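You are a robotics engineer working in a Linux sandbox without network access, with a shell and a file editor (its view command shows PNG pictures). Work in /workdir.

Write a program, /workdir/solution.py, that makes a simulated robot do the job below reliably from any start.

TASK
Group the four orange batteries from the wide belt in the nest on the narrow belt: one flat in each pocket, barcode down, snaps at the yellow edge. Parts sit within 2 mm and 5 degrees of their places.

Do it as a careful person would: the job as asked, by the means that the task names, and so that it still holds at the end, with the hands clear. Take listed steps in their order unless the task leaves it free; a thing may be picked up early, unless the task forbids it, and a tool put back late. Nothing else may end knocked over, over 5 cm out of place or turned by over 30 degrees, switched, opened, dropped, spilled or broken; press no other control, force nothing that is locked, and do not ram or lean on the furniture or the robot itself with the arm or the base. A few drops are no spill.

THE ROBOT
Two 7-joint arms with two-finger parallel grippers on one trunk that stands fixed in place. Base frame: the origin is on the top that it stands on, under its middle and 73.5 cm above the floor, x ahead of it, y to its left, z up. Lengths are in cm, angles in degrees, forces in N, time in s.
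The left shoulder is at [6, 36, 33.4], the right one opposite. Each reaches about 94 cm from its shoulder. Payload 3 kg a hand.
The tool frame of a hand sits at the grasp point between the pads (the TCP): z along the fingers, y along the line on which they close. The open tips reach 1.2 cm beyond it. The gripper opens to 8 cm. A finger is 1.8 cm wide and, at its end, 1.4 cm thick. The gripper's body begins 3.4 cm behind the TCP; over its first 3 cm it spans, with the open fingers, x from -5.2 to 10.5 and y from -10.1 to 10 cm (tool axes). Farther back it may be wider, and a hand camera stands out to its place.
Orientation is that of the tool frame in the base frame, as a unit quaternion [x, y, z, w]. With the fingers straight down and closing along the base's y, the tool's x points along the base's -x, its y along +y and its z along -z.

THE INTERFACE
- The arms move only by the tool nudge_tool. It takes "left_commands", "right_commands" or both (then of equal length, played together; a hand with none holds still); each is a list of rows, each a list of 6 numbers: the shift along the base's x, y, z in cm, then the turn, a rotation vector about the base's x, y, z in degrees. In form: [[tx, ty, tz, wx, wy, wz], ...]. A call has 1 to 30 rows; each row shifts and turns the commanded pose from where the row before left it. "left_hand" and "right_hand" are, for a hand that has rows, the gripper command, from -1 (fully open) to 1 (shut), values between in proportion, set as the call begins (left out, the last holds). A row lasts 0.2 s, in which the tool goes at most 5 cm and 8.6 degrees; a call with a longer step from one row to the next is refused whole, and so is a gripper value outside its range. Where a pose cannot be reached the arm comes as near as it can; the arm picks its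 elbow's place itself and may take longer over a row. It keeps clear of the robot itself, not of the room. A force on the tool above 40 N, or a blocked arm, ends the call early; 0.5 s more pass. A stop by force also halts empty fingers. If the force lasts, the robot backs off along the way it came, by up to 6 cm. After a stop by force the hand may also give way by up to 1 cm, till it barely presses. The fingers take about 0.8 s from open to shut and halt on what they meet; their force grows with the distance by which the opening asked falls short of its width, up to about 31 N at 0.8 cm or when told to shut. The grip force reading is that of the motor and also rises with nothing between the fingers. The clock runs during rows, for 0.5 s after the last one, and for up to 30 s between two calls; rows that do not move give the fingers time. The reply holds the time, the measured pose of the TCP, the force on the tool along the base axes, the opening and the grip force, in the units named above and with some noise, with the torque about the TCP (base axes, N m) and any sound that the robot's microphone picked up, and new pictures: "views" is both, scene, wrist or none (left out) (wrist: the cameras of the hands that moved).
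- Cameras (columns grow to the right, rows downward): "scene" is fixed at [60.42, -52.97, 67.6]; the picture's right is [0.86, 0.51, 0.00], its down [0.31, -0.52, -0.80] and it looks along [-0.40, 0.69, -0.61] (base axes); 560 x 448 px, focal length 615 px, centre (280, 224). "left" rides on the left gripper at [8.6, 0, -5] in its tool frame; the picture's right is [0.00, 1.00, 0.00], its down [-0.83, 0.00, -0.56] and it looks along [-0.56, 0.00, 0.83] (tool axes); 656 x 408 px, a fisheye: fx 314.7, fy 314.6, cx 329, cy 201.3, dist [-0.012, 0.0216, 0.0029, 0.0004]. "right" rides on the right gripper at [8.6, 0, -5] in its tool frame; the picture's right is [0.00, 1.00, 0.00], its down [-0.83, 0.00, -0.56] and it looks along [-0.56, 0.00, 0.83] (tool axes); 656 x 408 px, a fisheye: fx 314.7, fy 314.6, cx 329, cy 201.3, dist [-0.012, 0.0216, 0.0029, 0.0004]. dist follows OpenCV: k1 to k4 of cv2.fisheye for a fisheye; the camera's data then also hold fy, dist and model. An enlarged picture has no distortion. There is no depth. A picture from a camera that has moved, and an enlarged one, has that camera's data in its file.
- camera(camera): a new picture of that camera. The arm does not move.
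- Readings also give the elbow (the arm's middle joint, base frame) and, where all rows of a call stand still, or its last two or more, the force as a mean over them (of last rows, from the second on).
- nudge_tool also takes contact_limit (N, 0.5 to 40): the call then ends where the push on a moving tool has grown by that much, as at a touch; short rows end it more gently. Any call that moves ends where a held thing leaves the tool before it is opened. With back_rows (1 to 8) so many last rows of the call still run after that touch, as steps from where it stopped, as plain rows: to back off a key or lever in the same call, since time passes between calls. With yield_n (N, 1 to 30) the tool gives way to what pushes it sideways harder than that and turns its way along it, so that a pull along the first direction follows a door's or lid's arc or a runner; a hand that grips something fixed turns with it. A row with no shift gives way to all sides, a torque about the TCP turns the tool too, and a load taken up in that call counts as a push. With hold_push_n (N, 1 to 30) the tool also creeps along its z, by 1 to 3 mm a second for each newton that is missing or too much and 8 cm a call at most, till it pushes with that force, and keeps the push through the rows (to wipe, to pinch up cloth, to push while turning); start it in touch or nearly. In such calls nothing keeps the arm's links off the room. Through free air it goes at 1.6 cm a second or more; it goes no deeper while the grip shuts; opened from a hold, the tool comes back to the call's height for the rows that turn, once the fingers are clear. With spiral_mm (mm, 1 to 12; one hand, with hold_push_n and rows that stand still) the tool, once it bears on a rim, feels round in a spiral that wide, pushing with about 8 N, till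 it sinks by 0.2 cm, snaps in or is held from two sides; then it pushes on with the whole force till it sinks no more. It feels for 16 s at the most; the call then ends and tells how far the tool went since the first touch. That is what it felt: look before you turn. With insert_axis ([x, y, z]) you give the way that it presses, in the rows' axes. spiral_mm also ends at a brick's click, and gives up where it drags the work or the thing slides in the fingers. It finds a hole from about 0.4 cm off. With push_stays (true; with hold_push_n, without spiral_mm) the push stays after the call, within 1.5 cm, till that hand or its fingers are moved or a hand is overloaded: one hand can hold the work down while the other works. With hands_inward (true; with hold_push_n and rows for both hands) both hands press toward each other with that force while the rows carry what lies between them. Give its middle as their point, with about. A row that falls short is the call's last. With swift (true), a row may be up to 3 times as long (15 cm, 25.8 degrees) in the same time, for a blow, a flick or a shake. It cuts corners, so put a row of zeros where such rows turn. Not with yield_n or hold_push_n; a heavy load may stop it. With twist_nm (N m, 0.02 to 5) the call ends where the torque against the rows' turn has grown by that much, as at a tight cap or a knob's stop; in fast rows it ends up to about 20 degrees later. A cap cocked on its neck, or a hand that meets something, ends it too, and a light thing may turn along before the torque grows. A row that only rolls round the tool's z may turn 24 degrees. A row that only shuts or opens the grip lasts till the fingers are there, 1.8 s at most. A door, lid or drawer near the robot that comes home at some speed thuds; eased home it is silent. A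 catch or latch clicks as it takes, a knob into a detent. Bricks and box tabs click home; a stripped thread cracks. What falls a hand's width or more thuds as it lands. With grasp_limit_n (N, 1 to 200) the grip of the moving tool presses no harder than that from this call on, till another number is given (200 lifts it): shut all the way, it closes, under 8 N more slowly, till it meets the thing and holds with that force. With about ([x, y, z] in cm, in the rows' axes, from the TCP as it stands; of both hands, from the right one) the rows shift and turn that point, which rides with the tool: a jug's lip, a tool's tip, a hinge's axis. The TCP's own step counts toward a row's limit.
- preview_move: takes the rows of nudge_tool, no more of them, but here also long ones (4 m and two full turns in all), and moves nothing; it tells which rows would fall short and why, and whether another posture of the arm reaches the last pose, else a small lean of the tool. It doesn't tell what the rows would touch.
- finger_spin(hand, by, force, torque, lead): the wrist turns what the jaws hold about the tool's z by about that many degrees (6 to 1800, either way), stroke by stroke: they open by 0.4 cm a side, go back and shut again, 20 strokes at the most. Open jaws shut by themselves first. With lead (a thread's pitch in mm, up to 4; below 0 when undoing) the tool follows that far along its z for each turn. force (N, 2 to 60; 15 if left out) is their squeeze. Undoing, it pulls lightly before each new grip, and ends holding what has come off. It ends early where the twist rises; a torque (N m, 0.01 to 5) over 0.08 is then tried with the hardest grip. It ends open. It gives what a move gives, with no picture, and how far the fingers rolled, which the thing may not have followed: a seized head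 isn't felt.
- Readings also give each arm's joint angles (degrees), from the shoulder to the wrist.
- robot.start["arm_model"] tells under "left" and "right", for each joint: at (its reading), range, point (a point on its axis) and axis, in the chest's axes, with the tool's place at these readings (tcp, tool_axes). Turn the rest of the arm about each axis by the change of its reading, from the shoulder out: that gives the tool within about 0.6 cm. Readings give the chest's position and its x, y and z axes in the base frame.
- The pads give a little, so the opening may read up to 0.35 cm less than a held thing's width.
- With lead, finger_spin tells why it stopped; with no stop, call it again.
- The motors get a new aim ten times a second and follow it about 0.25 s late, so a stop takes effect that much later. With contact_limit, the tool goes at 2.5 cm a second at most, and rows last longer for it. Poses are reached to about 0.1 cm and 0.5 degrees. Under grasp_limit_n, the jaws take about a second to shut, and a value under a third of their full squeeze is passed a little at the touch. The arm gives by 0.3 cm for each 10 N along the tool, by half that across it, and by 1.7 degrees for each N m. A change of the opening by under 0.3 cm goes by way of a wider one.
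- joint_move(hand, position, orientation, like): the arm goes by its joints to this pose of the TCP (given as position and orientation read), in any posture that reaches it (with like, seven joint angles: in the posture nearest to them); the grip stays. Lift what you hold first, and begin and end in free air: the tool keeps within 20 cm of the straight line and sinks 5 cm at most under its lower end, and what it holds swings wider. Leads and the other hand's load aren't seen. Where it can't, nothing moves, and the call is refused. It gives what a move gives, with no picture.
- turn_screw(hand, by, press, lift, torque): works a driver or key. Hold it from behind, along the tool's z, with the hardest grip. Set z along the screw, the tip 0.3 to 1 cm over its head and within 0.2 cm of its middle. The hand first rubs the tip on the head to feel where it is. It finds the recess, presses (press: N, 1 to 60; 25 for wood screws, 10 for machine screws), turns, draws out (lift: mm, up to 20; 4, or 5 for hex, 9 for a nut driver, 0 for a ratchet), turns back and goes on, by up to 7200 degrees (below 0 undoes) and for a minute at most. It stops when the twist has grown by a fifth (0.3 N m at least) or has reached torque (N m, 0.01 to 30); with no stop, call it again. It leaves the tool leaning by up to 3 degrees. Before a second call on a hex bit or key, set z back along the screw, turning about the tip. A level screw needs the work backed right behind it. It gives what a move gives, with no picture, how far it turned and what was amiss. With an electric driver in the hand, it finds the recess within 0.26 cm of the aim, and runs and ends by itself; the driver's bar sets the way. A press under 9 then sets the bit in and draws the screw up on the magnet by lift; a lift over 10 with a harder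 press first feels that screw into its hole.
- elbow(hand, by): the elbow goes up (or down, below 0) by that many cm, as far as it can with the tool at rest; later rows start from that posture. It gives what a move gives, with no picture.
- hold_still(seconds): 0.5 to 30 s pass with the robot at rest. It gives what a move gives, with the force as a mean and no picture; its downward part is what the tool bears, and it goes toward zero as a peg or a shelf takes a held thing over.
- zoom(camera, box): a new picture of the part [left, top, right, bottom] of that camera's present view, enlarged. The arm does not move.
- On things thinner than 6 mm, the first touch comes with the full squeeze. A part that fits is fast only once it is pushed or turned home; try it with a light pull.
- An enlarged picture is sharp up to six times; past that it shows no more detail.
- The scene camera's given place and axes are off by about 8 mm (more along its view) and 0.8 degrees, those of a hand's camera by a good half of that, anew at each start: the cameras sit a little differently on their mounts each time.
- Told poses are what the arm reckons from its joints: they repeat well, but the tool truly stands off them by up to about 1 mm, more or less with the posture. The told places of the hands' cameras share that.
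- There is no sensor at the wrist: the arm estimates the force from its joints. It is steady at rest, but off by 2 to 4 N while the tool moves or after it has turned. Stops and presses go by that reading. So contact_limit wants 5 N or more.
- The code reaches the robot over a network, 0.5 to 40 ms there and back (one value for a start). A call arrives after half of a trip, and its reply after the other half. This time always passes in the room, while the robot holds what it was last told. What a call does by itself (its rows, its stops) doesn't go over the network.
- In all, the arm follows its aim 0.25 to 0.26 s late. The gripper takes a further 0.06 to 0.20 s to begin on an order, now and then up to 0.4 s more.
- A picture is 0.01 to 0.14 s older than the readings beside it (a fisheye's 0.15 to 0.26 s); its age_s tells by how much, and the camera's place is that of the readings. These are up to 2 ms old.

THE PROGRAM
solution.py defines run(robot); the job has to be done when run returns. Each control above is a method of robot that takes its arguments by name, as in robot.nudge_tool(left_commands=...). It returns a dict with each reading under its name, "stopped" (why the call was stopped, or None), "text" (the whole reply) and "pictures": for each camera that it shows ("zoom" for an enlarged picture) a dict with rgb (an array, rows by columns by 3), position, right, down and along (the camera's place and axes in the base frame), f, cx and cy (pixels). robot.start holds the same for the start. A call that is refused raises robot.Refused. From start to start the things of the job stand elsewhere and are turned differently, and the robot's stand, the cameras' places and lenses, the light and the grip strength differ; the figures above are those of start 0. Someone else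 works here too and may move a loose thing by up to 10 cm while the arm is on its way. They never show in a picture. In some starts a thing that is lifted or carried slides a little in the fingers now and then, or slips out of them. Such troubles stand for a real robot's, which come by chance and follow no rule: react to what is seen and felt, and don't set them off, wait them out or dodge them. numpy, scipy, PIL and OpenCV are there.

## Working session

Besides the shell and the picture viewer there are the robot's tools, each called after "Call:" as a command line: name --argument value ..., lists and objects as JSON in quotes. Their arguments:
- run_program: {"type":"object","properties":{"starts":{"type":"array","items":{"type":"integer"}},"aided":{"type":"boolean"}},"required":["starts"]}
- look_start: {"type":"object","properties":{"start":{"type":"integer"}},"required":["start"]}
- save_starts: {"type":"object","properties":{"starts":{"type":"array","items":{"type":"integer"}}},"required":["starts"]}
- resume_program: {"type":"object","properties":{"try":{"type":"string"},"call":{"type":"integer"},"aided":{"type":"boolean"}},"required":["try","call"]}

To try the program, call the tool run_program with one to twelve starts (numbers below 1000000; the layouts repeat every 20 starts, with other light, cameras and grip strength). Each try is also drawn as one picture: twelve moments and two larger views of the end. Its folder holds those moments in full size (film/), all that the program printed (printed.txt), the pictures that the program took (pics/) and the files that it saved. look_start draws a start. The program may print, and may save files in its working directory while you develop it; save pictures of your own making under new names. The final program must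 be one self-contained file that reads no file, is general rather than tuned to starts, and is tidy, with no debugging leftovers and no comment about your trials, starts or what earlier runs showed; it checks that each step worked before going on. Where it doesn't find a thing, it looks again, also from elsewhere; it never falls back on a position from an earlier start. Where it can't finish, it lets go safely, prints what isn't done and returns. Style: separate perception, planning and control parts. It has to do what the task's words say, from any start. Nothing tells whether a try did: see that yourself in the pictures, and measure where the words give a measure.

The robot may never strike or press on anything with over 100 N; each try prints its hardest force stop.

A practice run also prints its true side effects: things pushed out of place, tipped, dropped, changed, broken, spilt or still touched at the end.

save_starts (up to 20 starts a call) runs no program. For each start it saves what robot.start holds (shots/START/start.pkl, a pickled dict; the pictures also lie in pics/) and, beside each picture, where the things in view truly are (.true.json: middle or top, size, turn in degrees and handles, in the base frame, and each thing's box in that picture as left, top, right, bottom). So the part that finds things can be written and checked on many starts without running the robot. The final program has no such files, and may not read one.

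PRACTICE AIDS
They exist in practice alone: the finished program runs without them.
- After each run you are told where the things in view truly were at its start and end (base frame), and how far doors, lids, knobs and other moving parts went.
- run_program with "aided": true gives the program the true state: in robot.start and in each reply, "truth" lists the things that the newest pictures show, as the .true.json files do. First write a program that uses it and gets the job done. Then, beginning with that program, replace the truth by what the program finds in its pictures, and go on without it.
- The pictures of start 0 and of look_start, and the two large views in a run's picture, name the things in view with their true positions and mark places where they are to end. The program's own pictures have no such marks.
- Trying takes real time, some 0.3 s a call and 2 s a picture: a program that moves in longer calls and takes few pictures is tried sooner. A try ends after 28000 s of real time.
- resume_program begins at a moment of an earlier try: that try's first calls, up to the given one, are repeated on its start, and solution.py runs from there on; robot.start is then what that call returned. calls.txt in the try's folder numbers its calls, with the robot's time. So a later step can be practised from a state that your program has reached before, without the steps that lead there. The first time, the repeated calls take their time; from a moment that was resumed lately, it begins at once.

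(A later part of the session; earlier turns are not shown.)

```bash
        """Play rows; False if they were stopped."""
        self.readings = self.robot.nudge_tool(**{self.side + "_commands": rows}, **options)
        return not self.readings["stopped"]

    def set_opening(self, opening):
        self.shut = opening == 0
        self.nudge([[0] * 6], **{self.side + "_hand": float(1 - min(opening, 8) / 4)})

    def can_follow(self, poses):
        some = poses[::-1][::len(poses) // 30 + 1][::-1]
        reply = self.robot.preview_move(**{self.side + "_commands": rows_through(self.tool, some)})
        return "every row is in reach" in reply["text"]

    def follow(self, poses, **options):
        for first in range(0, len(poses), 30):
            if not self.tool.near(poses[first], 4.9, 8.5):
                return False
            if not self.nudge(rows_through(self.tool, poses[first:first + 30]), **options):
                return False
        return self.tool.near(poses[-1], 0.6, 3)

    def line(self, goal, step=3.0, swing=None):
        tool = self.tool
        swing = wrap(tool_yaw(goal.R) - tool_yaw(tool.R)) if swing is None else swing
        return sweep([tool.p, goal.p], tool.R, goal.R, swing, step=step)

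    def move(self, goal, step=3.0):
        return self.follow(self.line(goal, step))

    def feel_down(self, goal, step):
        """Move gently toward a goal; True if something was touched on the way."""
        self.follow(self.line(goal, step), contact_limit=self.TOUCH)
        return bool(self.readings["stopped"])

    def rise(self, height):
        """Draw the fingers out from among things and go up to at least a height."""
        if self.tool.p[2] < height - 0.5:
            out = above_grip(self.tool, min(2, height - self.tool.p[2]))
            top = np.r_[out.p[:2], height]
            self.follow(self.line(out, 0.7) + sweep([out.p, top], out.R, out.R, 0))

    def jump(self, goal):
        """Go by the joints into the planned posture for a pose."""
        posture = self.kinematics.posture(goal)
        if posture is None:
            return False
        self.rise(self.TRAVEL_HEIGHT)
        try:
            self.readings = self.robot.joint_move(
                hand=self.side, position=goal.p.tolist(), like=np.degrees(posture).tolist(),
                orientation=Rotation.from_matrix(goal.R).as_quat().tolist())
        except self.robot.Refused:
            return False
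        return self.tool.near(goal, 1, 4)

    def glide(self, goal):
        """Go in a straight line, if the whole of it is in reach."""
        for swing in self.swings(goal):
            poses = self.line(goal, 4.0, swing)
            if self.can_follow(poses):
                return self.follow(poses)
        return False

    def travel(self, goal):
        """Take the empty hand through free air to a pose above the things on the belts."""
        if self.tool.near(goal, 0.3, 2) or (self.tool.near(goal, 15, 45) and self.glide(goal)):
            return True
        if self.kinematics.posture(goal) is None:
            return False
        high = Pose([*goal.p[:2], max(goal.p[2], self.TRAVEL_HEIGHT)], goal.R)
        open_space = Pose([48, 14 * self.outward, 20], goal.R)
        arrived = self.jump(high) or self.glide(high) or (
            self.jump(open_space) and (self.glide(high) or self.jump(high)))
        return arrived and (self.tool.near(goal, 0.3, 2) or self.glide(goal))

    def park(self):
        self.rise(self.TRAVEL_HEIGHT)
        return self.travel(Pose([56, 46 * self.outward, 30], tool_axes(0)))


class Job:
    """Looks, plans and acts, one battery at a time, till every pocket is seen to be filled."""

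    ROUNDS = 45
    # Places to look down from: the arm, the camera's x and y, the tool's yaw, the height.
    NEST_STATIONS = (("right", 60, -4, 0, 36), ("right", 48, -4, 0, 36), ("right", 62, -25, 0, 36),
                     ("right", 60, -8, 170, 32), ("left", 62, 22, 0, 36), ("left", 45, 22, 0, 36))
    BELT_STATIONS = (("right", 40, 8, 0, 42), ("right", 62, -6, 0, 32), ("right", 36, -14, 0, 34),
                     ("right", 56, -34, 0, 36), ("left", 36, 14, 0, 34), ("left", 50, 46, 0, 40))
    # Looks at the nest: the tool's yaw and lean, the aim's offset along the row, the distance.
    NEST_LOOKS = ((0, 28, 5, 27), (0, 5, -5, 20), (85, 12, 0, 24), (170, 15, 0, 22),
                  (130, 0, 3, 22), (45, 5, -3, 22), (-45, 15, 0, 22), (0, -5, 0, 24))

    def __init__(self, robot):
        self.arms = {side: Arm(robot, side) for side in ("left", "right")}
        self.arm = self.arms["right"]
        self.world, self.failures = World(), Counter()
        self.hold = None                    # the tool in the frame of the battery that it holds
        self.refused = robot.Refused

    # ---- looking ---------------------------------------------------------------------

    def switch_to(self, side):
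        if side != self.arm.side:
            self.arm.park()
            self.arm = self.arms[side]
        if self.world.nest and not self.arm.calibrated:
            self.measure_nest(self.world.nest)

    def stations(self, table):
        """Visit each station that can be reached."""
        for side, x, y, yaw, height in table:
            self.switch_to(side)
            if self.arm.travel(viewpoint(np.array([x, y, 0]), yaw, 34, height)):
                yield

    def find_nest(self):
        for _ in self.stations(self.NEST_STATIONS):
            view = self.arm.look()
            rough = match_nest(view, AREA, range(0, 360, 4))
            if rough:
                try:
                    self.measure_nest(rough)
                except Setback:
                    continue
                view.camera = view.told @ self.arm.mount
                self.world.update(view)
                return True
        return False

    def measure_nest(self, guess):
        """Look at the nest from several sides: this gives its pose and the camera's true mount."""
        arm, sightings, self.world.nest = self.arm, [], None
        for yaw, lean, offset, distance in self.NEST_LOOKS:
            aim = guess.outer([0, -arm.outward * offset, FLOOR])
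            if len(sightings) < 4 and arm.travel(viewpoint(aim, -arm.outward * yaw, lean, distance)):
                seated = [seat(guess, pocket) for pocket in self.world.filled]
                sighting = locate_nest(arm.zoom(guess.p + UP, 10.5), guess, seated)
                if sighting:
                    sightings.append(sighting)
                    guess = Pose(sighting.view.at_height(sighting.pose.p, 0), guess.R)
        if len(sightings) < 3:
            raise Setback("the nest is not where it seemed to be")
        mount, nest = fit_mount(sightings)
        if any(np.median(np.abs(each.misses(nest, each.view.told @ mount))) > 0.15
               for each in sightings):
            raise Setback("the looks at the nest disagree")
        arm.mount, arm.calibrated, self.world.nest = mount, True, nest

    def identify(self, spot):
        """Enlarge an orange spot and note the battery there; False if it stays unclear."""
        world, view = self.world, self.arm.zoom(spot, 5)
        battery = locate_battery(view, spot, world.batteries(), world.over_nest(spot))
        if battery is None or not is_unmistakable(view, battery):
            return False
        world.loose.append(battery)
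        return True

    def examine(self, spot):
        """Go and look at an unclear spot from up to three sides."""
        goals = [viewpoint(spot, yaw, lean, 24) for yaw in range(0, 360, 60) for lean in (10, -15)]
        goals = [goal for goal in goals if self.arm.kinematics.strain(goal) < 30]
        return any(self.arm.travel(goal) and self.identify(spot)
                   for goal in goals[::len(goals) // 3 + 1])

    def scan(self):
        """Update the world from where the camera is; returns the spots that stay unclear."""
        world, view, unclear = self.world, self.arm.look(), []
        world.update(view)
        while True:
            spots = [spot for spot in orange_spots(view, world.batteries())
                     if all(np.linalg.norm(spot - other) > 1 for other in unclear)]
            if not spots or len(world.batteries()) >= POCKETS:
                return unclear
            if not (view.shows(spots[0] + 0.6 * CORNERS).all() and self.identify(spots[0])):
                unclear.append(spots[0])

    def search(self):
        """Look from place to place till all four batteries are accounted for."""
        for _ in self.stations(self.BELT_STATIONS):
            for spot in self.scan():
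                if len(self.world.batteries()) < POCKETS:
                    self.examine(spot)
            if len(self.world.batteries()) >= POCKETS:
                return

    def inspect(self, pocket):
        """Look down on a pocket and note whether a battery is properly seated in it."""
        arm, world = self.arm, self.world
        place = seat(world.nest, pocket)
        world.filled.discard(pocket)
        goals = (viewpoint(place.p, yaw, lean, 19) for lean in (30, 15)
                 for yaw in (tool_yaw(arm.tool.R), 0, -170 * arm.outward))
        if not any(arm.kinematics.strain(goal) < 30 and arm.travel(goal) for goal in goals):
            raise Setback("found no place from which to look into a pocket")
        view = arm.zoom(place.p, 5)
        self.follow_nest(view, place)
        if is_seated(view, world.nest, pocket):
            world.filled.add(pocket)
            world.loose = [other for other in world.loose if not other.near(place, 1.5, 180)]
        return pocket in world.filled

    def follow_nest(self, view, battery):
        """Keep track of the loose nest in a close view that also shows this battery."""
        world = self.world
        sighting = fit_nest(view, world.nest, world.batteries() + [battery])
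        if sighting.quality < 0.4 or not sighting.pose.near(world.nest, 0.8, 4):
            world.nest, world.filled = None, set()
            raise Setback("the nest is no longer where it was")
        world.nest = Pose([*sighting.pose.p[:2], 0], turn(heading(sighting.pose.R[:, 0]) * UP))

    # ---- handling --------------------------------------------------------------------

    def replace(self, battery, seen):
        """Note where a battery was seen now; None if it was not."""
        self.world.loose = [other for other in self.world.loose if other is not battery]
        if seen is None:
            raise Setback("a battery is no longer where it was")
        self.world.loose.append(seen)
        return seen

    def approach(self, battery, grip):
        """Hover over a battery and see that the grip still suits it; returns its pose."""
        arm, world = self.arm, self.world
        was_clear = hand_clearance(world.heights(battery), battery @ grip.hold, grip.opening, 0) > 0
        if not arm.travel(hover_pose(battery @ grip.hold)):
            raise Setback("found no way to a battery")
        arm.set_opening(grip.opening)
        world.update(arm.look())
        view, in_nest = arm.zoom(battery.p, 4.5), world.over_nest(battery.p)
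        seen = locate_battery(view, battery.p, world.batteries(battery), in_nest)
        if seen is None or not is_unmistakable(view, seen):
            seen = follow_battery(view, battery, in_nest)
        if not self.replace(battery, seen).near(battery, 1.5, 12):
            raise Setback("a battery lies otherwise than before")
        if was_clear and hand_clearance(world.heights(seen), seen @ grip.hold, grip.opening, 0) < 0:
            raise Setback("the fingers have no room beside a battery")
        return seen

    def pick(self, battery, grip):
        arm, world = self.arm, self.world
        if not arm.can_follow(arm.line(battery @ grip.hold)):
            raise Setback("a battery is out of reach that way")
        for height in (2.5, 0):
            goal = above_grip(battery @ grip.hold, height)
            if (not arm.move(goal)) if height else arm.feel_down(goal, 0.5):
                raise Setback("the fingers were stopped on their way down")
            view = arm.zoom(battery.p, 3.3)
            battery = self.replace(battery, follow_battery(view, battery, world.over_nest(battery.p)))
        if not arm.tool.near(battery @ grip.hold, 0.5, 6):
            raise Setback("a battery is not squarely between the fingers")
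        self.hold = battery.inverse() @ arm.tool
        world.loose.remove(battery)
        arm.set_opening(0)
        if abs(arm.width - grip.width + 0.1) > 0.35:
            arm.set_opening(grip.opening)
            raise Setback("the fingers did not close on a battery as planned")
        lift = max(CARRY_HEIGHT - battery.p[2] + resting_height(battery.R), 2.5)
        self.check_carried(arm.move(above_grip(arm.tool, lift), 1.0))
        self.see_held()

    def check_carried(self, arrived=True):
        if not self.arm.holding or "left the tool" in (self.arm.readings["stopped"] or ""):
            raise Setback("a battery slipped out of the fingers")
        if not arrived:
            raise Setback("the arm was stopped while carrying")

    def see_held(self, radius=3.3):
        """Measure how the battery sits in the fingers; returns the view and its pose."""
        expected = self.arm.tool @ self.hold.inverse()
        view = self.arm.zoom(expected.p, radius)
        battery = held_battery(view, expected)
        if battery is None:
            raise Setback("no battery shows between the fingers")
        self.hold = battery.inverse() @ self.arm.tool
        return view, battery

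    def carry(self, goal, entry=None):
        """Carry the battery low to above a goal, by way of an entry point; False if out of reach."""
        arm, heights = self.arm, self.world.heights()
        start, end = arm.tool, goal.p if entry is None else entry
        if self.world.over_nest(start.p, 2) and entry is not None:
            track = np.array([start.p[:2], goal.p[:2]])
        else:
            track = np.vstack([belt_route(heights, arm.kinematics, start.p, end), goal.p[:2]])
        tallest = ndimage.maximum_filter(heights, round(8 / AREA.step))[AREA.cells(track)].max()
        hang = max(tool.p[2] - (tool @ self.hold.inverse()).outer(CORNERS)[:, 2].min()
                   for tool in (start, goal))
        level = max(CARRY_HEIGHT, tallest + 0.4) + hang
        arm.rise(level)
        self.check_carried()
        track = np.c_[track, np.full(len(track), level)]
        for swing, when in itertools.product(arm.swings(goal), ((0, 0.85), (0.55, 1), (0, 0.4))):
            poses = sweep(track, start.R, goal.R, swing, when)
            if arm.can_follow(poses):
                self.check_carried(arm.follow(poses))
                return True
        return False

    def insert(self):
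        """Carry the battery to a free pocket, lower it in by sight and touch, and let go."""
        arm, world = self.arm, self.world
        _, pocket = choose_pocket(world, arm.kinematics, self.hold)
        goal = pocket is not None and seat(world.nest, pocket) @ self.hold
        if not (goal and self.carry(goal, goal.p - 7.5 * world.nest.R[:, 0])):
            raise Setback("found no way to a free pocket")
        # Only the black walls have a lead-in, so the aim keeps a little away from the yellow one.
        for setback in (0.07, 0.12, 0.02, 0.17):
            for _ in range(4):
                view, battery = self.see_held(5.5)
                self.follow_nest(view, battery)
                place = seat(world.nest, pocket)
                aim = place @ Pose([-setback, 0, WALL_TOP - FLOOR + 0.3])
                error = aim.inner(battery.p)
                if battery.near(aim, 0.2, 1.2) and np.abs(error[:2]).max() < 0.07:
                    break
                self.check_carried(arm.move(aim @ self.hold, 0.5))
            arm.feel_down(aim.moved(-1.5 * UP) @ self.hold, 0.15)
            self.check_carried()
            _, battery = self.see_held()
            if battery.p[2] - place.p[2] < 0.17 and battery.near(place, 0.4, 4):
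                break
            self.check_carried(arm.move(arm.tool.moved((aim.p[2] - battery.p[2]) * UP), 0.5))
        else:
            raise Setback("a battery does not go down into its pocket")
        self.let_go(0.4)
        if not self.inspect(pocket):
            raise Setback("a battery does not sit properly in its pocket")

    def set_down(self):
        """Lay the held battery on free belt, where it can be gripped anew."""
        arm, world = self.arm, self.world
        arm.rise(CARRY_HEIGHT + 2.5)
        goals = set_down_poses(world, arm.kinematics, self.hold, arm.tool) if world.nest else []
        for goal in goals[:24:3]:
            if self.carry(goal):
                break
        self.lower_and_let_go()

    def lower_and_let_go(self):
        arm = self.arm
        underside = (arm.tool @ self.hold.inverse()).outer(CORNERS)[:, 2].min()
        arm.feel_down(arm.tool.moved(-(underside + 0.4) * UP), 0.3)
        self.let_go(1.6)

    def let_go(self, wider):
        arm, held = self.arm, self.arm.width
        for opening in held + wider + np.array([0, 0, 0.4]):
            if arm.width < held + 0.25:
                arm.set_opening(opening)
        arm.rise(11)

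    # ---- the job ---------------------------------------------------------------------

    def take_next(self):
        """Bring one battery into a pocket, or a step nearer to that; False if there is no way."""
        world = self.world
        for pocket, battery in itertools.product(range(POCKETS), world.loose):
            if battery.near(seat(world.nest, pocket), 0.7, 8) and self.inspect(pocket):
                return True
        side_costs = {side: 10 * (arm is not self.arm) + 10 * (not arm.calibrated)
                      for side, arm in self.arms.items()}
        arms = {side: arm.kinematics for side, arm in self.arms.items()}
        choice = choose_grip(world, arms, side_costs, self.failures)
        if choice is None:
            return False
        battery, grip = choice
        self.switch_to(grip.side)
        self.failures.update([grip.name, grip.name[:5]])
        self.pick(self.approach(battery, grip), grip)
        if grip.fits_pocket:
            self.insert()
        else:
            self.set_down()
            self.look_around()
        return True

    def look_around(self):
        """Look at the belt under the hand."""
        tool = self.arm.tool
        goal = viewpoint(np.r_[tool.p[:2], 0], tool_yaw(tool.R), 15, 26)
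        if self.arm.kinematics.strain(goal) > 30 or not self.arm.glide(goal):
            self.arm.rise(Arm.TRAVEL_HEIGHT)
        self.scan()

    def recover(self):
        """Empty the hand, lift it clear and see how things lie now."""
        arm = self.arm
        if arm.shut:
            arm.nudge([[0] * 6] * 3)
        if arm.holding:
            self.set_down()
        arm.shut = False
        arm.rise(11)
        if self.world.nest and arm.calibrated and len(self.world.batteries()) < POCKETS:
            self.look_around()

    def work(self):
        """Returns None when the job is done, else what stands in the way."""
        world, unsettled = self.world, False
        if not self.arms["left"].park():
            self.arms["right"].park()
            self.arms["left"].park()
        for _ in range(self.ROUNDS):
            try:
                if unsettled:
                    self.recover()
                    unsettled = False
                if not world.nest and not self.find_nest():
                    return "the nest was not found"
                if len(world.batteries()) < POCKETS:
                    self.search()
                if len(world.filled) == POCKETS:
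                    if all([self.inspect(pocket) for pocket in range(POCKETS)]):
                        return None
                elif not self.take_next():
                    return "no further orange battery was found within reach"
            except (Setback, self.refused) as setback:
                print(f"Setback: {setback}.")
                unsettled = True
        return "too many attempts failed"

    def clear_hands(self):
        if self.arm.holding:
            try:
                self.set_down()
            except (Setback, self.refused):
                self.lower_and_let_go()
        self.arm.park()


def run(robot):
    job = Job(robot)
    try:
        obstacle = job.work()
    finally:
        job.clear_hands()
    if obstacle is None:
        print("Done: all four batteries are seated in the nest.")
    else:
        missing = POCKETS - len(job.world.filled)
        print(f"Not done: {missing} of the {POCKETS} pockets lack a seated battery; {obstacle}.")
E
cat > debug_tail.py <<'E'


# ---- dev instrumentation -------------------------------------------------------------
import pickle, time, traceback, builtins, functools
np.set_printoptions(precision=2, suppress=True, linewidth=200)
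_S = {}
def _fmt(x):
    if isinstance(x, Pose): return f"<{x.p} yaw {heading(x.R[:,0]):.1f} z{x.R[2]}>"
    if isinstance(x, Sighting): return f"S({_fmt(x.pose)} q{x.quality:.2f} n{x.sought})"
    if isinstance(x, Grip): return f"Grip({[float(v) if not isinstance(v,str) else v for v in x.name]} open {x.opening:.1f} at {x.hold.p})"
    if isinstance(x, (list, tuple)): return "[" + ", ".join(_fmt(v) for v in x[:6]) + "]"
    if isinstance(x, (View, World, Job, Arm, Kinematics, dict, Grid)): return "."
    if isinstance(x, float): return f"{x:.2f}"
    return str(x)[:80]
def _log(*a): builtins.print(f"{_S['n']:4d} {_S['clock']:6.1f}", " " * _S['depth'], *a, file=_S['f'], flush=True)
def _wrap(f, name, enter=False):
    @functools.wraps(f)
    def g(*a, **k):
        t = time.process_time()
        if enter: _log(">", name, _fmt(a[1:]))
        _S['depth'] += 1
        try: r = f(*a, **k)
        except Exception as e:
            _S['depth'] -= 1; _log("!", name, repr(e)); raise
        _S['depth'] -= 1
        if not enter: _log(name, _fmt([x for x in a if isinstance(x,(Pose,np.ndarray,int))][:2]), "->", _fmt(r), f"{time.process_time()-t:.1f}s")
        return r
    return g
for _n in "match_nest locate_nest fit_nest locate_battery follow_battery held_battery choose_grip orange_spots".split(): globals()[_n] = _wrap(globals()[_n], _n)
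for _n in "find_nest measure_nest examine search inspect approach pick carry insert set_down recover look_around".split(): setattr(Job, _n, _wrap(getattr(Job, _n), _n, True))
for _n in "travel".split(): setattr(Arm, _n, _wrap(getattr(Arm, _n), _n))
_fm = fit_mount
def fit_mount(S):
    m, n = _fm(S); _log("MOUNT", m.p, turn_between(np.eye(3), m.R), _fmt(n), np.array([np.median(np.abs(s.misses(n, s.view.told @ m))) for s in S]).round(3).tolist()); return m, n
_is = is_seated
def is_seated(view, nest, k):
    r = _is(view, nest, k); s = fit_battery(view, seat(nest, k), PROPPED, above=HIDDEN_BY_WALLS); e = seat(nest, k).inverse() @ s.pose
    _log("SEATED", r, k, e.p, turn_between(np.eye(3), e.R), round(s.quality, 2), round(credit(s), 2)); return r
_sh = Job.see_held
def _see(self, radius=3.3):
    v, b = _sh(self, radius); n = self.world.nest; k = int(np.clip(round(n.inner(b.p)[1] / PITCH + 1.5), 0, 3)); e = seat(n, k).inverse() @ b
    _log("HELD", radius, "hold", self.hold.p, round(float(label_up_lean(self.hold)), 1), "err", e.p, turn_between(np.eye(3), e.R), round(fit_battery(v, b, GRIPPED, v.tool.R, HIDDEN_BY_WALLS).quality, 2)); return v, b
Job.see_held = _see
class _Robot:
    def __init__(s, r): s.r = r; s.start = r.start; s.Refused = r.Refused
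    def __getattr__(s, name):
        def call(**k):
            _S['n'] += 1
            try: r = getattr(s.r, name)(**k)
            except s.Refused as e: _log("REFUSED", name, e); raise
            _S['clock'] = r.get('clock', _S['clock'])
            if name in ('camera', 'zoom'):
                p = dict(list(r['pictures'].values())[0]); p['rgb'] = cv2.imencode('.png', p['rgb'])[1]; m = _S['job'].arms[k['camera']].mount
                pickle.dump((_S['n'], k, p, (m.p, m.R), r.get('truth')), _S['p']); _S['p'].flush()
            elif name == 'preview_move':
                if 'every row' not in r['text']: _log("PREVIEW", r['text'][:200].replace("\n", " "))
            elif name == 'nudge_tool':
                h = 'left' if 'left_commands' in k else 'right'; rows = np.array(k[h + '_commands']); last = _S.get('last', s.start)
                _log("nudge", h[0], len(rows), rows.sum(0), "at", r[h + '_position'], "miss", np.array(r[h + '_position']) - last[h + '_position'] - rows.sum(0)[:3], "w", r[h + '_width'], "F", r[h + '_contact_force'], (r['stopped'] or '')[:90])
            if 'left_position' in r: _S['last'] = r
            return r
        return call
_ji = Job.__init__
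def _init(self, robot): _ji(self, robot); _S['job'] = self
Job.__init__ = _init
_run = run
def run(robot):
    _S.clear(); _S.update(n=0, clock=0., depth=0, f=open('mylog.txt', 'w'), p=open('pics.pkl', 'wb'))
    try: _run(_Robot(robot))
    except Exception: _log(traceback.format_exc()); print(traceback.format_exc()[-600:])
    _log("END cpu", time.process_time())
E
cat > build.sh <<'E'
#!/bin/sh
cd /workdir/dev; cat p0_head.py p1_perc.py p2_plan.py p3_ctrl.py "$@" > ../solution.py; python -m py_compile ../solution.py && wc -l ../solution.py; rm -rf ../__pycache__
E
chmod +x build.sh; sed -i 's/^HIDDEN_BY_WALLS = WALL_TOP + 0.3/PROPPED = (1, 1, 0.2, 2, 2, 10)\nHIDDEN_BY_WALLS = WALL_TOP + 0.3/' p1_perc.py; ./build.sh debug_tail.py
cat > t_plan.py <<'E'
from lib import *
import json
for k in range(20):
    st=pickle.load(open(f'../shots/{k}/start.pkl','rb')); T={}
    for f in glob.glob(f'../shots/{k}/pics/*.true.json'):
        j=json.load(open(f)); j=j if isinstance(j,list) else j['things']
        for x in j: T[tuple(x['centre'])]=x
    w=World(); w.free[:]=True; pts=AREA.points(0)
    for x in T.values():
        if 'nest' in x['name']: w.nest=Pose([*x['centre'][:2],0])
        elif 'rech' in x['name']: b=tpose(x); b.p[2]=.85; w.loose.append(b)
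        elif 'block' in x['name']: w.free&=~np.all(np.abs(tpose(x).inner(pts)[...,:2])<HALF[:2]+.2,-1)
    if not w.nest: w.nest=Pose([56,0,0])
    arms={s:Kinematics(st,s) for s in('left','right')}; cur='right'; cal={'right'}; out=[]; t=time.time()
    while w.loose:
        c=choose_grip(w,arms,{s:10*(s!=cur)+10*(s not in cal) for s in arms},Counter())
        if not c: out.append('NONE'+str([b.p for b in w.loose])); break
        b,g=c; cur=g.side; cal.add(cur); s,p=choose_pocket(w,arms[cur],g.hold,b); w.loose.remove(b); w.filled.add(p if p is not None else min(set(range(4))-w.filled))
        out.append(f"({b.p[0]:.0f},{b.p[1]:.0f}){cur[0]} ax{g.axis} lean{g.name[5]} {'' if g.fits_pocket else 'RELOC'} s{arms[cur].strain(b@g.hold):.0f}/{s:.0f} p{p}")
    print(k,' | '.join(out),round(time.time()-t,1))
E
python t_plan.py
```

```text
1524 ../solution.py
0 (27,11)r ax1 lean0  s0/0 p0 | (21,14)r ax1 lean0  s0/0 p1 | (29,4)r ax1 lean0  s0/0 p2 | (26,-4)r ax1 lean0  s1/0 p3 1.2
1 (37,1)r ax1 lean0  s0/0 p0 | (31,14)r ax1 lean0  s0/0 p1 | (40,13)r ax1 lean0  s0/0 p2 | (37,-20)r ax1 lean0  s8/0 p3 1.1
2 (24,40)r ax1 lean0  s0/0 p0 | (25,-19)l ax1 lean0  s0/0 p3 | (25,31)r ax1 lean-10  s74/0 p1 | (25,52)l ax0 lean-10 RELOC s18/0 p2 6.3
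3 (34,20)r ax1 lean0  s0/0 p0 | (26,26)r ax1 lean0  s0/0 p1 | (34,28)r ax1 lean0  s0/0 p2 | (33,-10)r ax1 lean0  s1/0 p3 0.9
4 (26,18)r ax1 lean0  s0/0 p0 | (34,-6)r ax1 lean0  s0/0 p1 | (25,-1)r ax1 lean0  s0/0 p2 | (28,-19)l ax1 lean0  s0/0 p3 1.0
5 (40,-11)r ax1 lean0  s0/0 p0 | (39,21)r ax1 lean0  s0/0 p1 | (37,-20)r ax1 lean-10  s0/0 p2 | (32,-30)l ax1 lean0  s0/0 p3 1.3
6 (41,-3)r ax1 lean0  s0/0 p0 | (40,5)r ax1 lean0  s0/0 p1 | (36,23)r ax1 lean0  s0/0 p2 | (38,-14)r ax1 lean0  s0/0 p3 0.9
7 (40,-2)r ax1 lean0  s0/0 p0 | (33,10)r ax1 lean0  s0/0 p1 | (36,23)r ax1 lean0  s0/0 p2 | (34,-24)r ax1 lean0  s18/0 p3 1.0
8 (38,9)r ax1 lean0  s0/0 p0 | (32,-4)r ax1 lean0  s0/0 p1 | (39,25)r ax1 lean0  s0/0 p2 | (38,-15)r ax1 lean0  s0/0 p3 1.0
9 (34,1)r ax1 lean0  s0/0 p0 | (37,10)r ax1 lean0  s0/0 p1 | (41,-8)r ax1 lean0  s0/0 p2 | (37,-31)r ax1 lean0  s16/0 p3 1.1
10 (26,10)r ax1 lean0  s0/0 p0 | (30,2)r ax1 lean0  s0/0 p1 | (22,-1)r ax1 lean0  s0/0 p2 | (27,-14)l ax1 lean0  s0/0 p3 1.1
11 (38,9)r ax1 lean0  s0/0 p0 | (37,17)r ax1 lean0  s0/0 p1 | (40,26)r ax1 lean0  s0/0 p2 | (38,-29)r ax1 lean0  s11/0 p3 0.9
12 (26,12)r ax1 lean0  s0/0 p0 | (21,22)r ax1 lean0  s0/0 p1 | (20,0)r ax1 lean0  s0/0 p2 | (22,-12)l ax1 lean0  s0/0 p3 0.9
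13 (21,-1)r ax1 lean0  s0/0 p0 | (21,29)r ax1 lean-10  s0/0 p1 | (21,-13)l ax1 lean0  s0/0 p3 | (14,21)r ax1 lean25  s30/0 p2 1.6
14 (26,16)r ax1 lean0  s0/0 p0 | (40,-11)r ax1 lean0  s0/0 p1 | (31,-5)r ax1 lean0  s0/0 p2 | (29,-21)l ax1 lean0  s0/0 p3 1.1
15 (42,8)r ax1 lean0  s0/0 p0 | (40,26)r ax1 lean0  s0/0 p1 | (37,-17)r ax1 lean0  s4/0 p2 | (37,40)l ax1 lean0  s15/0 p3 1.5
16 (30,4)r ax1 lean0  s0/0 p0 | (29,12)r ax1 lean0  s0/0 p1 | (22,16)r ax1 lean0  s0/0 p2 | (25,34)r ax0 lean0 RELOC s0/18 p3 1.3
17 (33,7)r ax1 lean0  s0/0 p0 | (31,14)r ax1 lean0  s0/0 p1 | (29,-1)r ax1 lean0  s0/0 p2 | (30,-15)l ax1 lean0  s0/0 p3 0.9
18 (24,13)r ax1 lean0  s0/0 p0 | (18,23)r ax1 lean0  s0/0 p1 | (24,-8)r ax1 lean-10  s2/0 p2 | (20,-18)l ax1 lean0  s29/0 p3 1.3
19 (30,13)r ax1 lean0  s0/0 p0 | (35,-2)r ax1 lean0  s0/0 p1 | (31,-18)r ax1 lean0  s17/0 p2 | (28,-35)l ax1 lean0  s0/0 p3 1.5
```

Call:
run_program --starts '[0,2]' --aided true

```text
start 0: the program ran to its end; ended at 687 s after 805 calls; force stops 0; side effects: none; picture: runs/010_start0/film.png
truly, at the start (base frame, cm): rechargeable battery middle [28.6, 4.2, 0.9], turned -166.0 degrees; rechargeable battery middle [20.5, 14.2, 0.9], turned -152.0 degrees; rechargeable battery middle [26.0, -4.2, 0.9], turned -147.0 degrees; rechargeable battery middle [26.9, 11.3, 0.9], turned -24.0 degrees; block battery middle [39.5, 33.1, 0.9], turned 35.0 degrees; block battery middle [61.3, -9.6, 0.9], turned 90.0 degrees; block battery middle [61.1, -12.4, 0.9], turned 90.0 degrees; block battery middle [61.3, -6.8, 0.9], turned 91.0 degrees; block battery middle [61.2, -4.0, 0.9], turned 90.0 degrees; block battery middle [37.7, 24.0, 0.9], turned 114.0 degrees; block battery middle [38.9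, 21.5, 0.9], turned 115.0 degrees; block battery middle [39.9, 18.8, 0.9], turned 113.0 degrees; block battery middle [61.5, -19.6, 0.9], turned 90.0 degrees; block battery middle [61.3, 26.9, 0.9], turned 90.0 degrees; block battery middle [40.0, 40.4, 0.9], turned 72.0 degrees; block battery middle [61.0, 34.3, 0.9], turned 91.0 degrees
truly, at the end (base frame, cm): rechargeable battery middle [53.8, 1.6, 2.0], turned 90.0 degrees; rechargeable battery middle [53.8, 5.8, 2.0], turned 90.0 degrees; rechargeable battery middle [53.7, -2.6, 2.0], turned 90.0 degrees; rechargeable battery middle [53.8, -6.9, 2.0], turned 90.0 degrees; block battery middle [61.0, 42.7, 0.9], turned 91.0 degrees; block battery middle [60.7, 50.3, 0.9], turned 89.0 degrees; block battery middle [61.1, 39.9, 0.9], turned 92.0 degrees; block battery middle [60.8, 53.1, 0.9], turned 88.0 degrees; block battery middle [61.1, 37.1, 0.9], turned 90.0 degrees; block battery middle [60.8, 55.9, 0.9], turned 88.0 degrees; block battery middle [61.0, 34.3, 0.9], turned 91.0 degrees; block battery middle [61.0, 58.7, 0.9], turned 89.0 degrees; block battery middle [40.8, 45.3, 0.9], turned 80.0 degrees; block battery middle [40.0, 40.4, 0.9], turned 72.0 degrees; block battery middle [43.8, 59.3, 0.9], turned 95.0 degrees; block battery middle [61.2, -28.0, 0.9], turned 89.0 degrees
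Setback: the nest is no longer where it was.
Setback: a battery does not go down into its pocket.
Setback: a battery is no longer where it was.
Setback: a battery is no longer where it was.
Setback: a battery does not go down into its pocket.
Setback: a battery does not go down into its pocket.
Setback: a battery does not go down into its pocket.
Setback: a battery does not go down into its pocket.
Setback: the nest is no longer where it was.
Setback: a battery does not go down into its pocket.
Setback: a battery is no longer where it was.
Setback: a battery lies otherwise than before.
Done: all four batteries are seated in the nest.

start 2: the program ran to its end; ended at 290 s after 287 calls; force stops 0; side effects: none; picture: runs/010_start2/film.png
truly, at the start (base frame, cm): rechargeable battery middle [25.2, -19.2, 0.9], turned -157.0 degrees; rechargeable battery middle [25.2, 31.5, 0.9], turned -174.0 degrees; rechargeable battery middle [24.9, 51.6, 0.9], turned 38.0 degrees; rechargeable battery middle [24.4, 40.4, 0.9], turned 88.0 degrees; grouping nest middle [53.8, 9.5, 0.9], turned 90.0 degrees; block battery middle [61.3, 3.2, 0.9], turned 91.0 degrees; block battery middle [61.3, 0.4, 0.9], turned 90.0 degrees; block battery middle [61.2, 6.0, 0.9], turned 90.0 degrees; block battery middle [61.1, -2.4, 0.9], turned 90.0 degrees; block battery middle [61.4, 13.2, 0.9], turned 91.0 degrees; block battery middle [61.5, -9.6, 0.9], turned 90.0 degrees; block battery middle [61.2, 16.0, 0.9], turned 91.0 degrees; block battery middle [37.9, -3.0, 0.9], turned 84.0 degrees; block battery middle [61.4, -12.4, 0.9], turned 90.0 degrees; block battery middle [37.5, -5.8, 0.9], turned 84.0 degrees; block battery middle [61.3, 18.8, 0.9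], turned 92.0 degrees
truly, at the end (base frame, cm): rechargeable battery middle [53.7, 15.9, 2.0], turned 90.0 degrees; rechargeable battery middle [53.8, 11.7, 2.0], turned 90.0 degrees; rechargeable battery middle [53.9, 3.2, 2.0], turned 90.0 degrees; rechargeable battery middle [53.8, 7.5, 2.0], turned 90.0 degrees; block battery middle [61.1, 47.1, 0.9], turned 90.0 degrees; block battery middle [61.0, 44.3, 0.9], turned 91.0 degrees; block battery middle [61.3, 36.9, 0.9], turned 90.0 degrees; block battery middle [61.2, 34.1, 0.9], turned 91.0 degrees; block battery middle [61.3, 31.3, 0.9], turned 91.0 degrees; block battery middle [40.0, 50.4, 0.9], turned 72.0 degrees; block battery middle [39.5, 43.1, 0.9], turned 35.0 degrees; block battery middle [40.8, 55.3, 0.9], turned 80.0 degrees; block battery middle [61.4, 28.5, 0.9], turned 91.0 degrees; block battery middle [41.2, 26.4, 0.9], turned 114.0 degrees; block battery middle [61.2, 21.6, 0.9], turned 91.0 degrees; block battery middle [36.5, 61.7, 0.9], turned 125.0 degrees
Setback: found no way to a battery.
Setback: the fingers have no room beside a battery.
Setback: a battery is no longer where it was.
Setback: the fingers have no room beside a battery.
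Setback: a battery is no longer where it was.
Setback: a battery is out of reach that way.
Done: all four batteries are seated in the nest.
```

```bash
cd /workdir; ls; ls dev runs; wc -l dev/p*.py; ls runs/010_start0
```

```text
dev
pics
runs
shots
solution.py
start0
dev:
base.py
baseline.py
build.sh
debug_tail.py
kin.py
lib.py
m0.npy
meas.py
mont.py
mounts.pkl
p0_head.py
p1_perc.py
p2_plan.py
p3_ctrl.py
t0.py
t1.py
t_cal.py
t_fit.py
t_ins.py
t_loc.py
t_model.py
t_plan.py

runs:
002_start1
003_start0
004_start0
005_start2
006_start0
006_start1
007_start12
007_start13
007_start15
007_start16
007_start18
007_start19
007_start3
007_start4
007_start5
007_start6
007_start7
007_start8
008_start13
009_start4
010_start0
010_start2
  154 dev/p0_head.py
  508 dev/p1_perc.py
  293 dev/p2_plan.py
  498 dev/p3_ctrl.py
 1453 total
calls.txt
film
film.png
mylog.txt
pics
pics.pkl
printed.txt
solution.py
```

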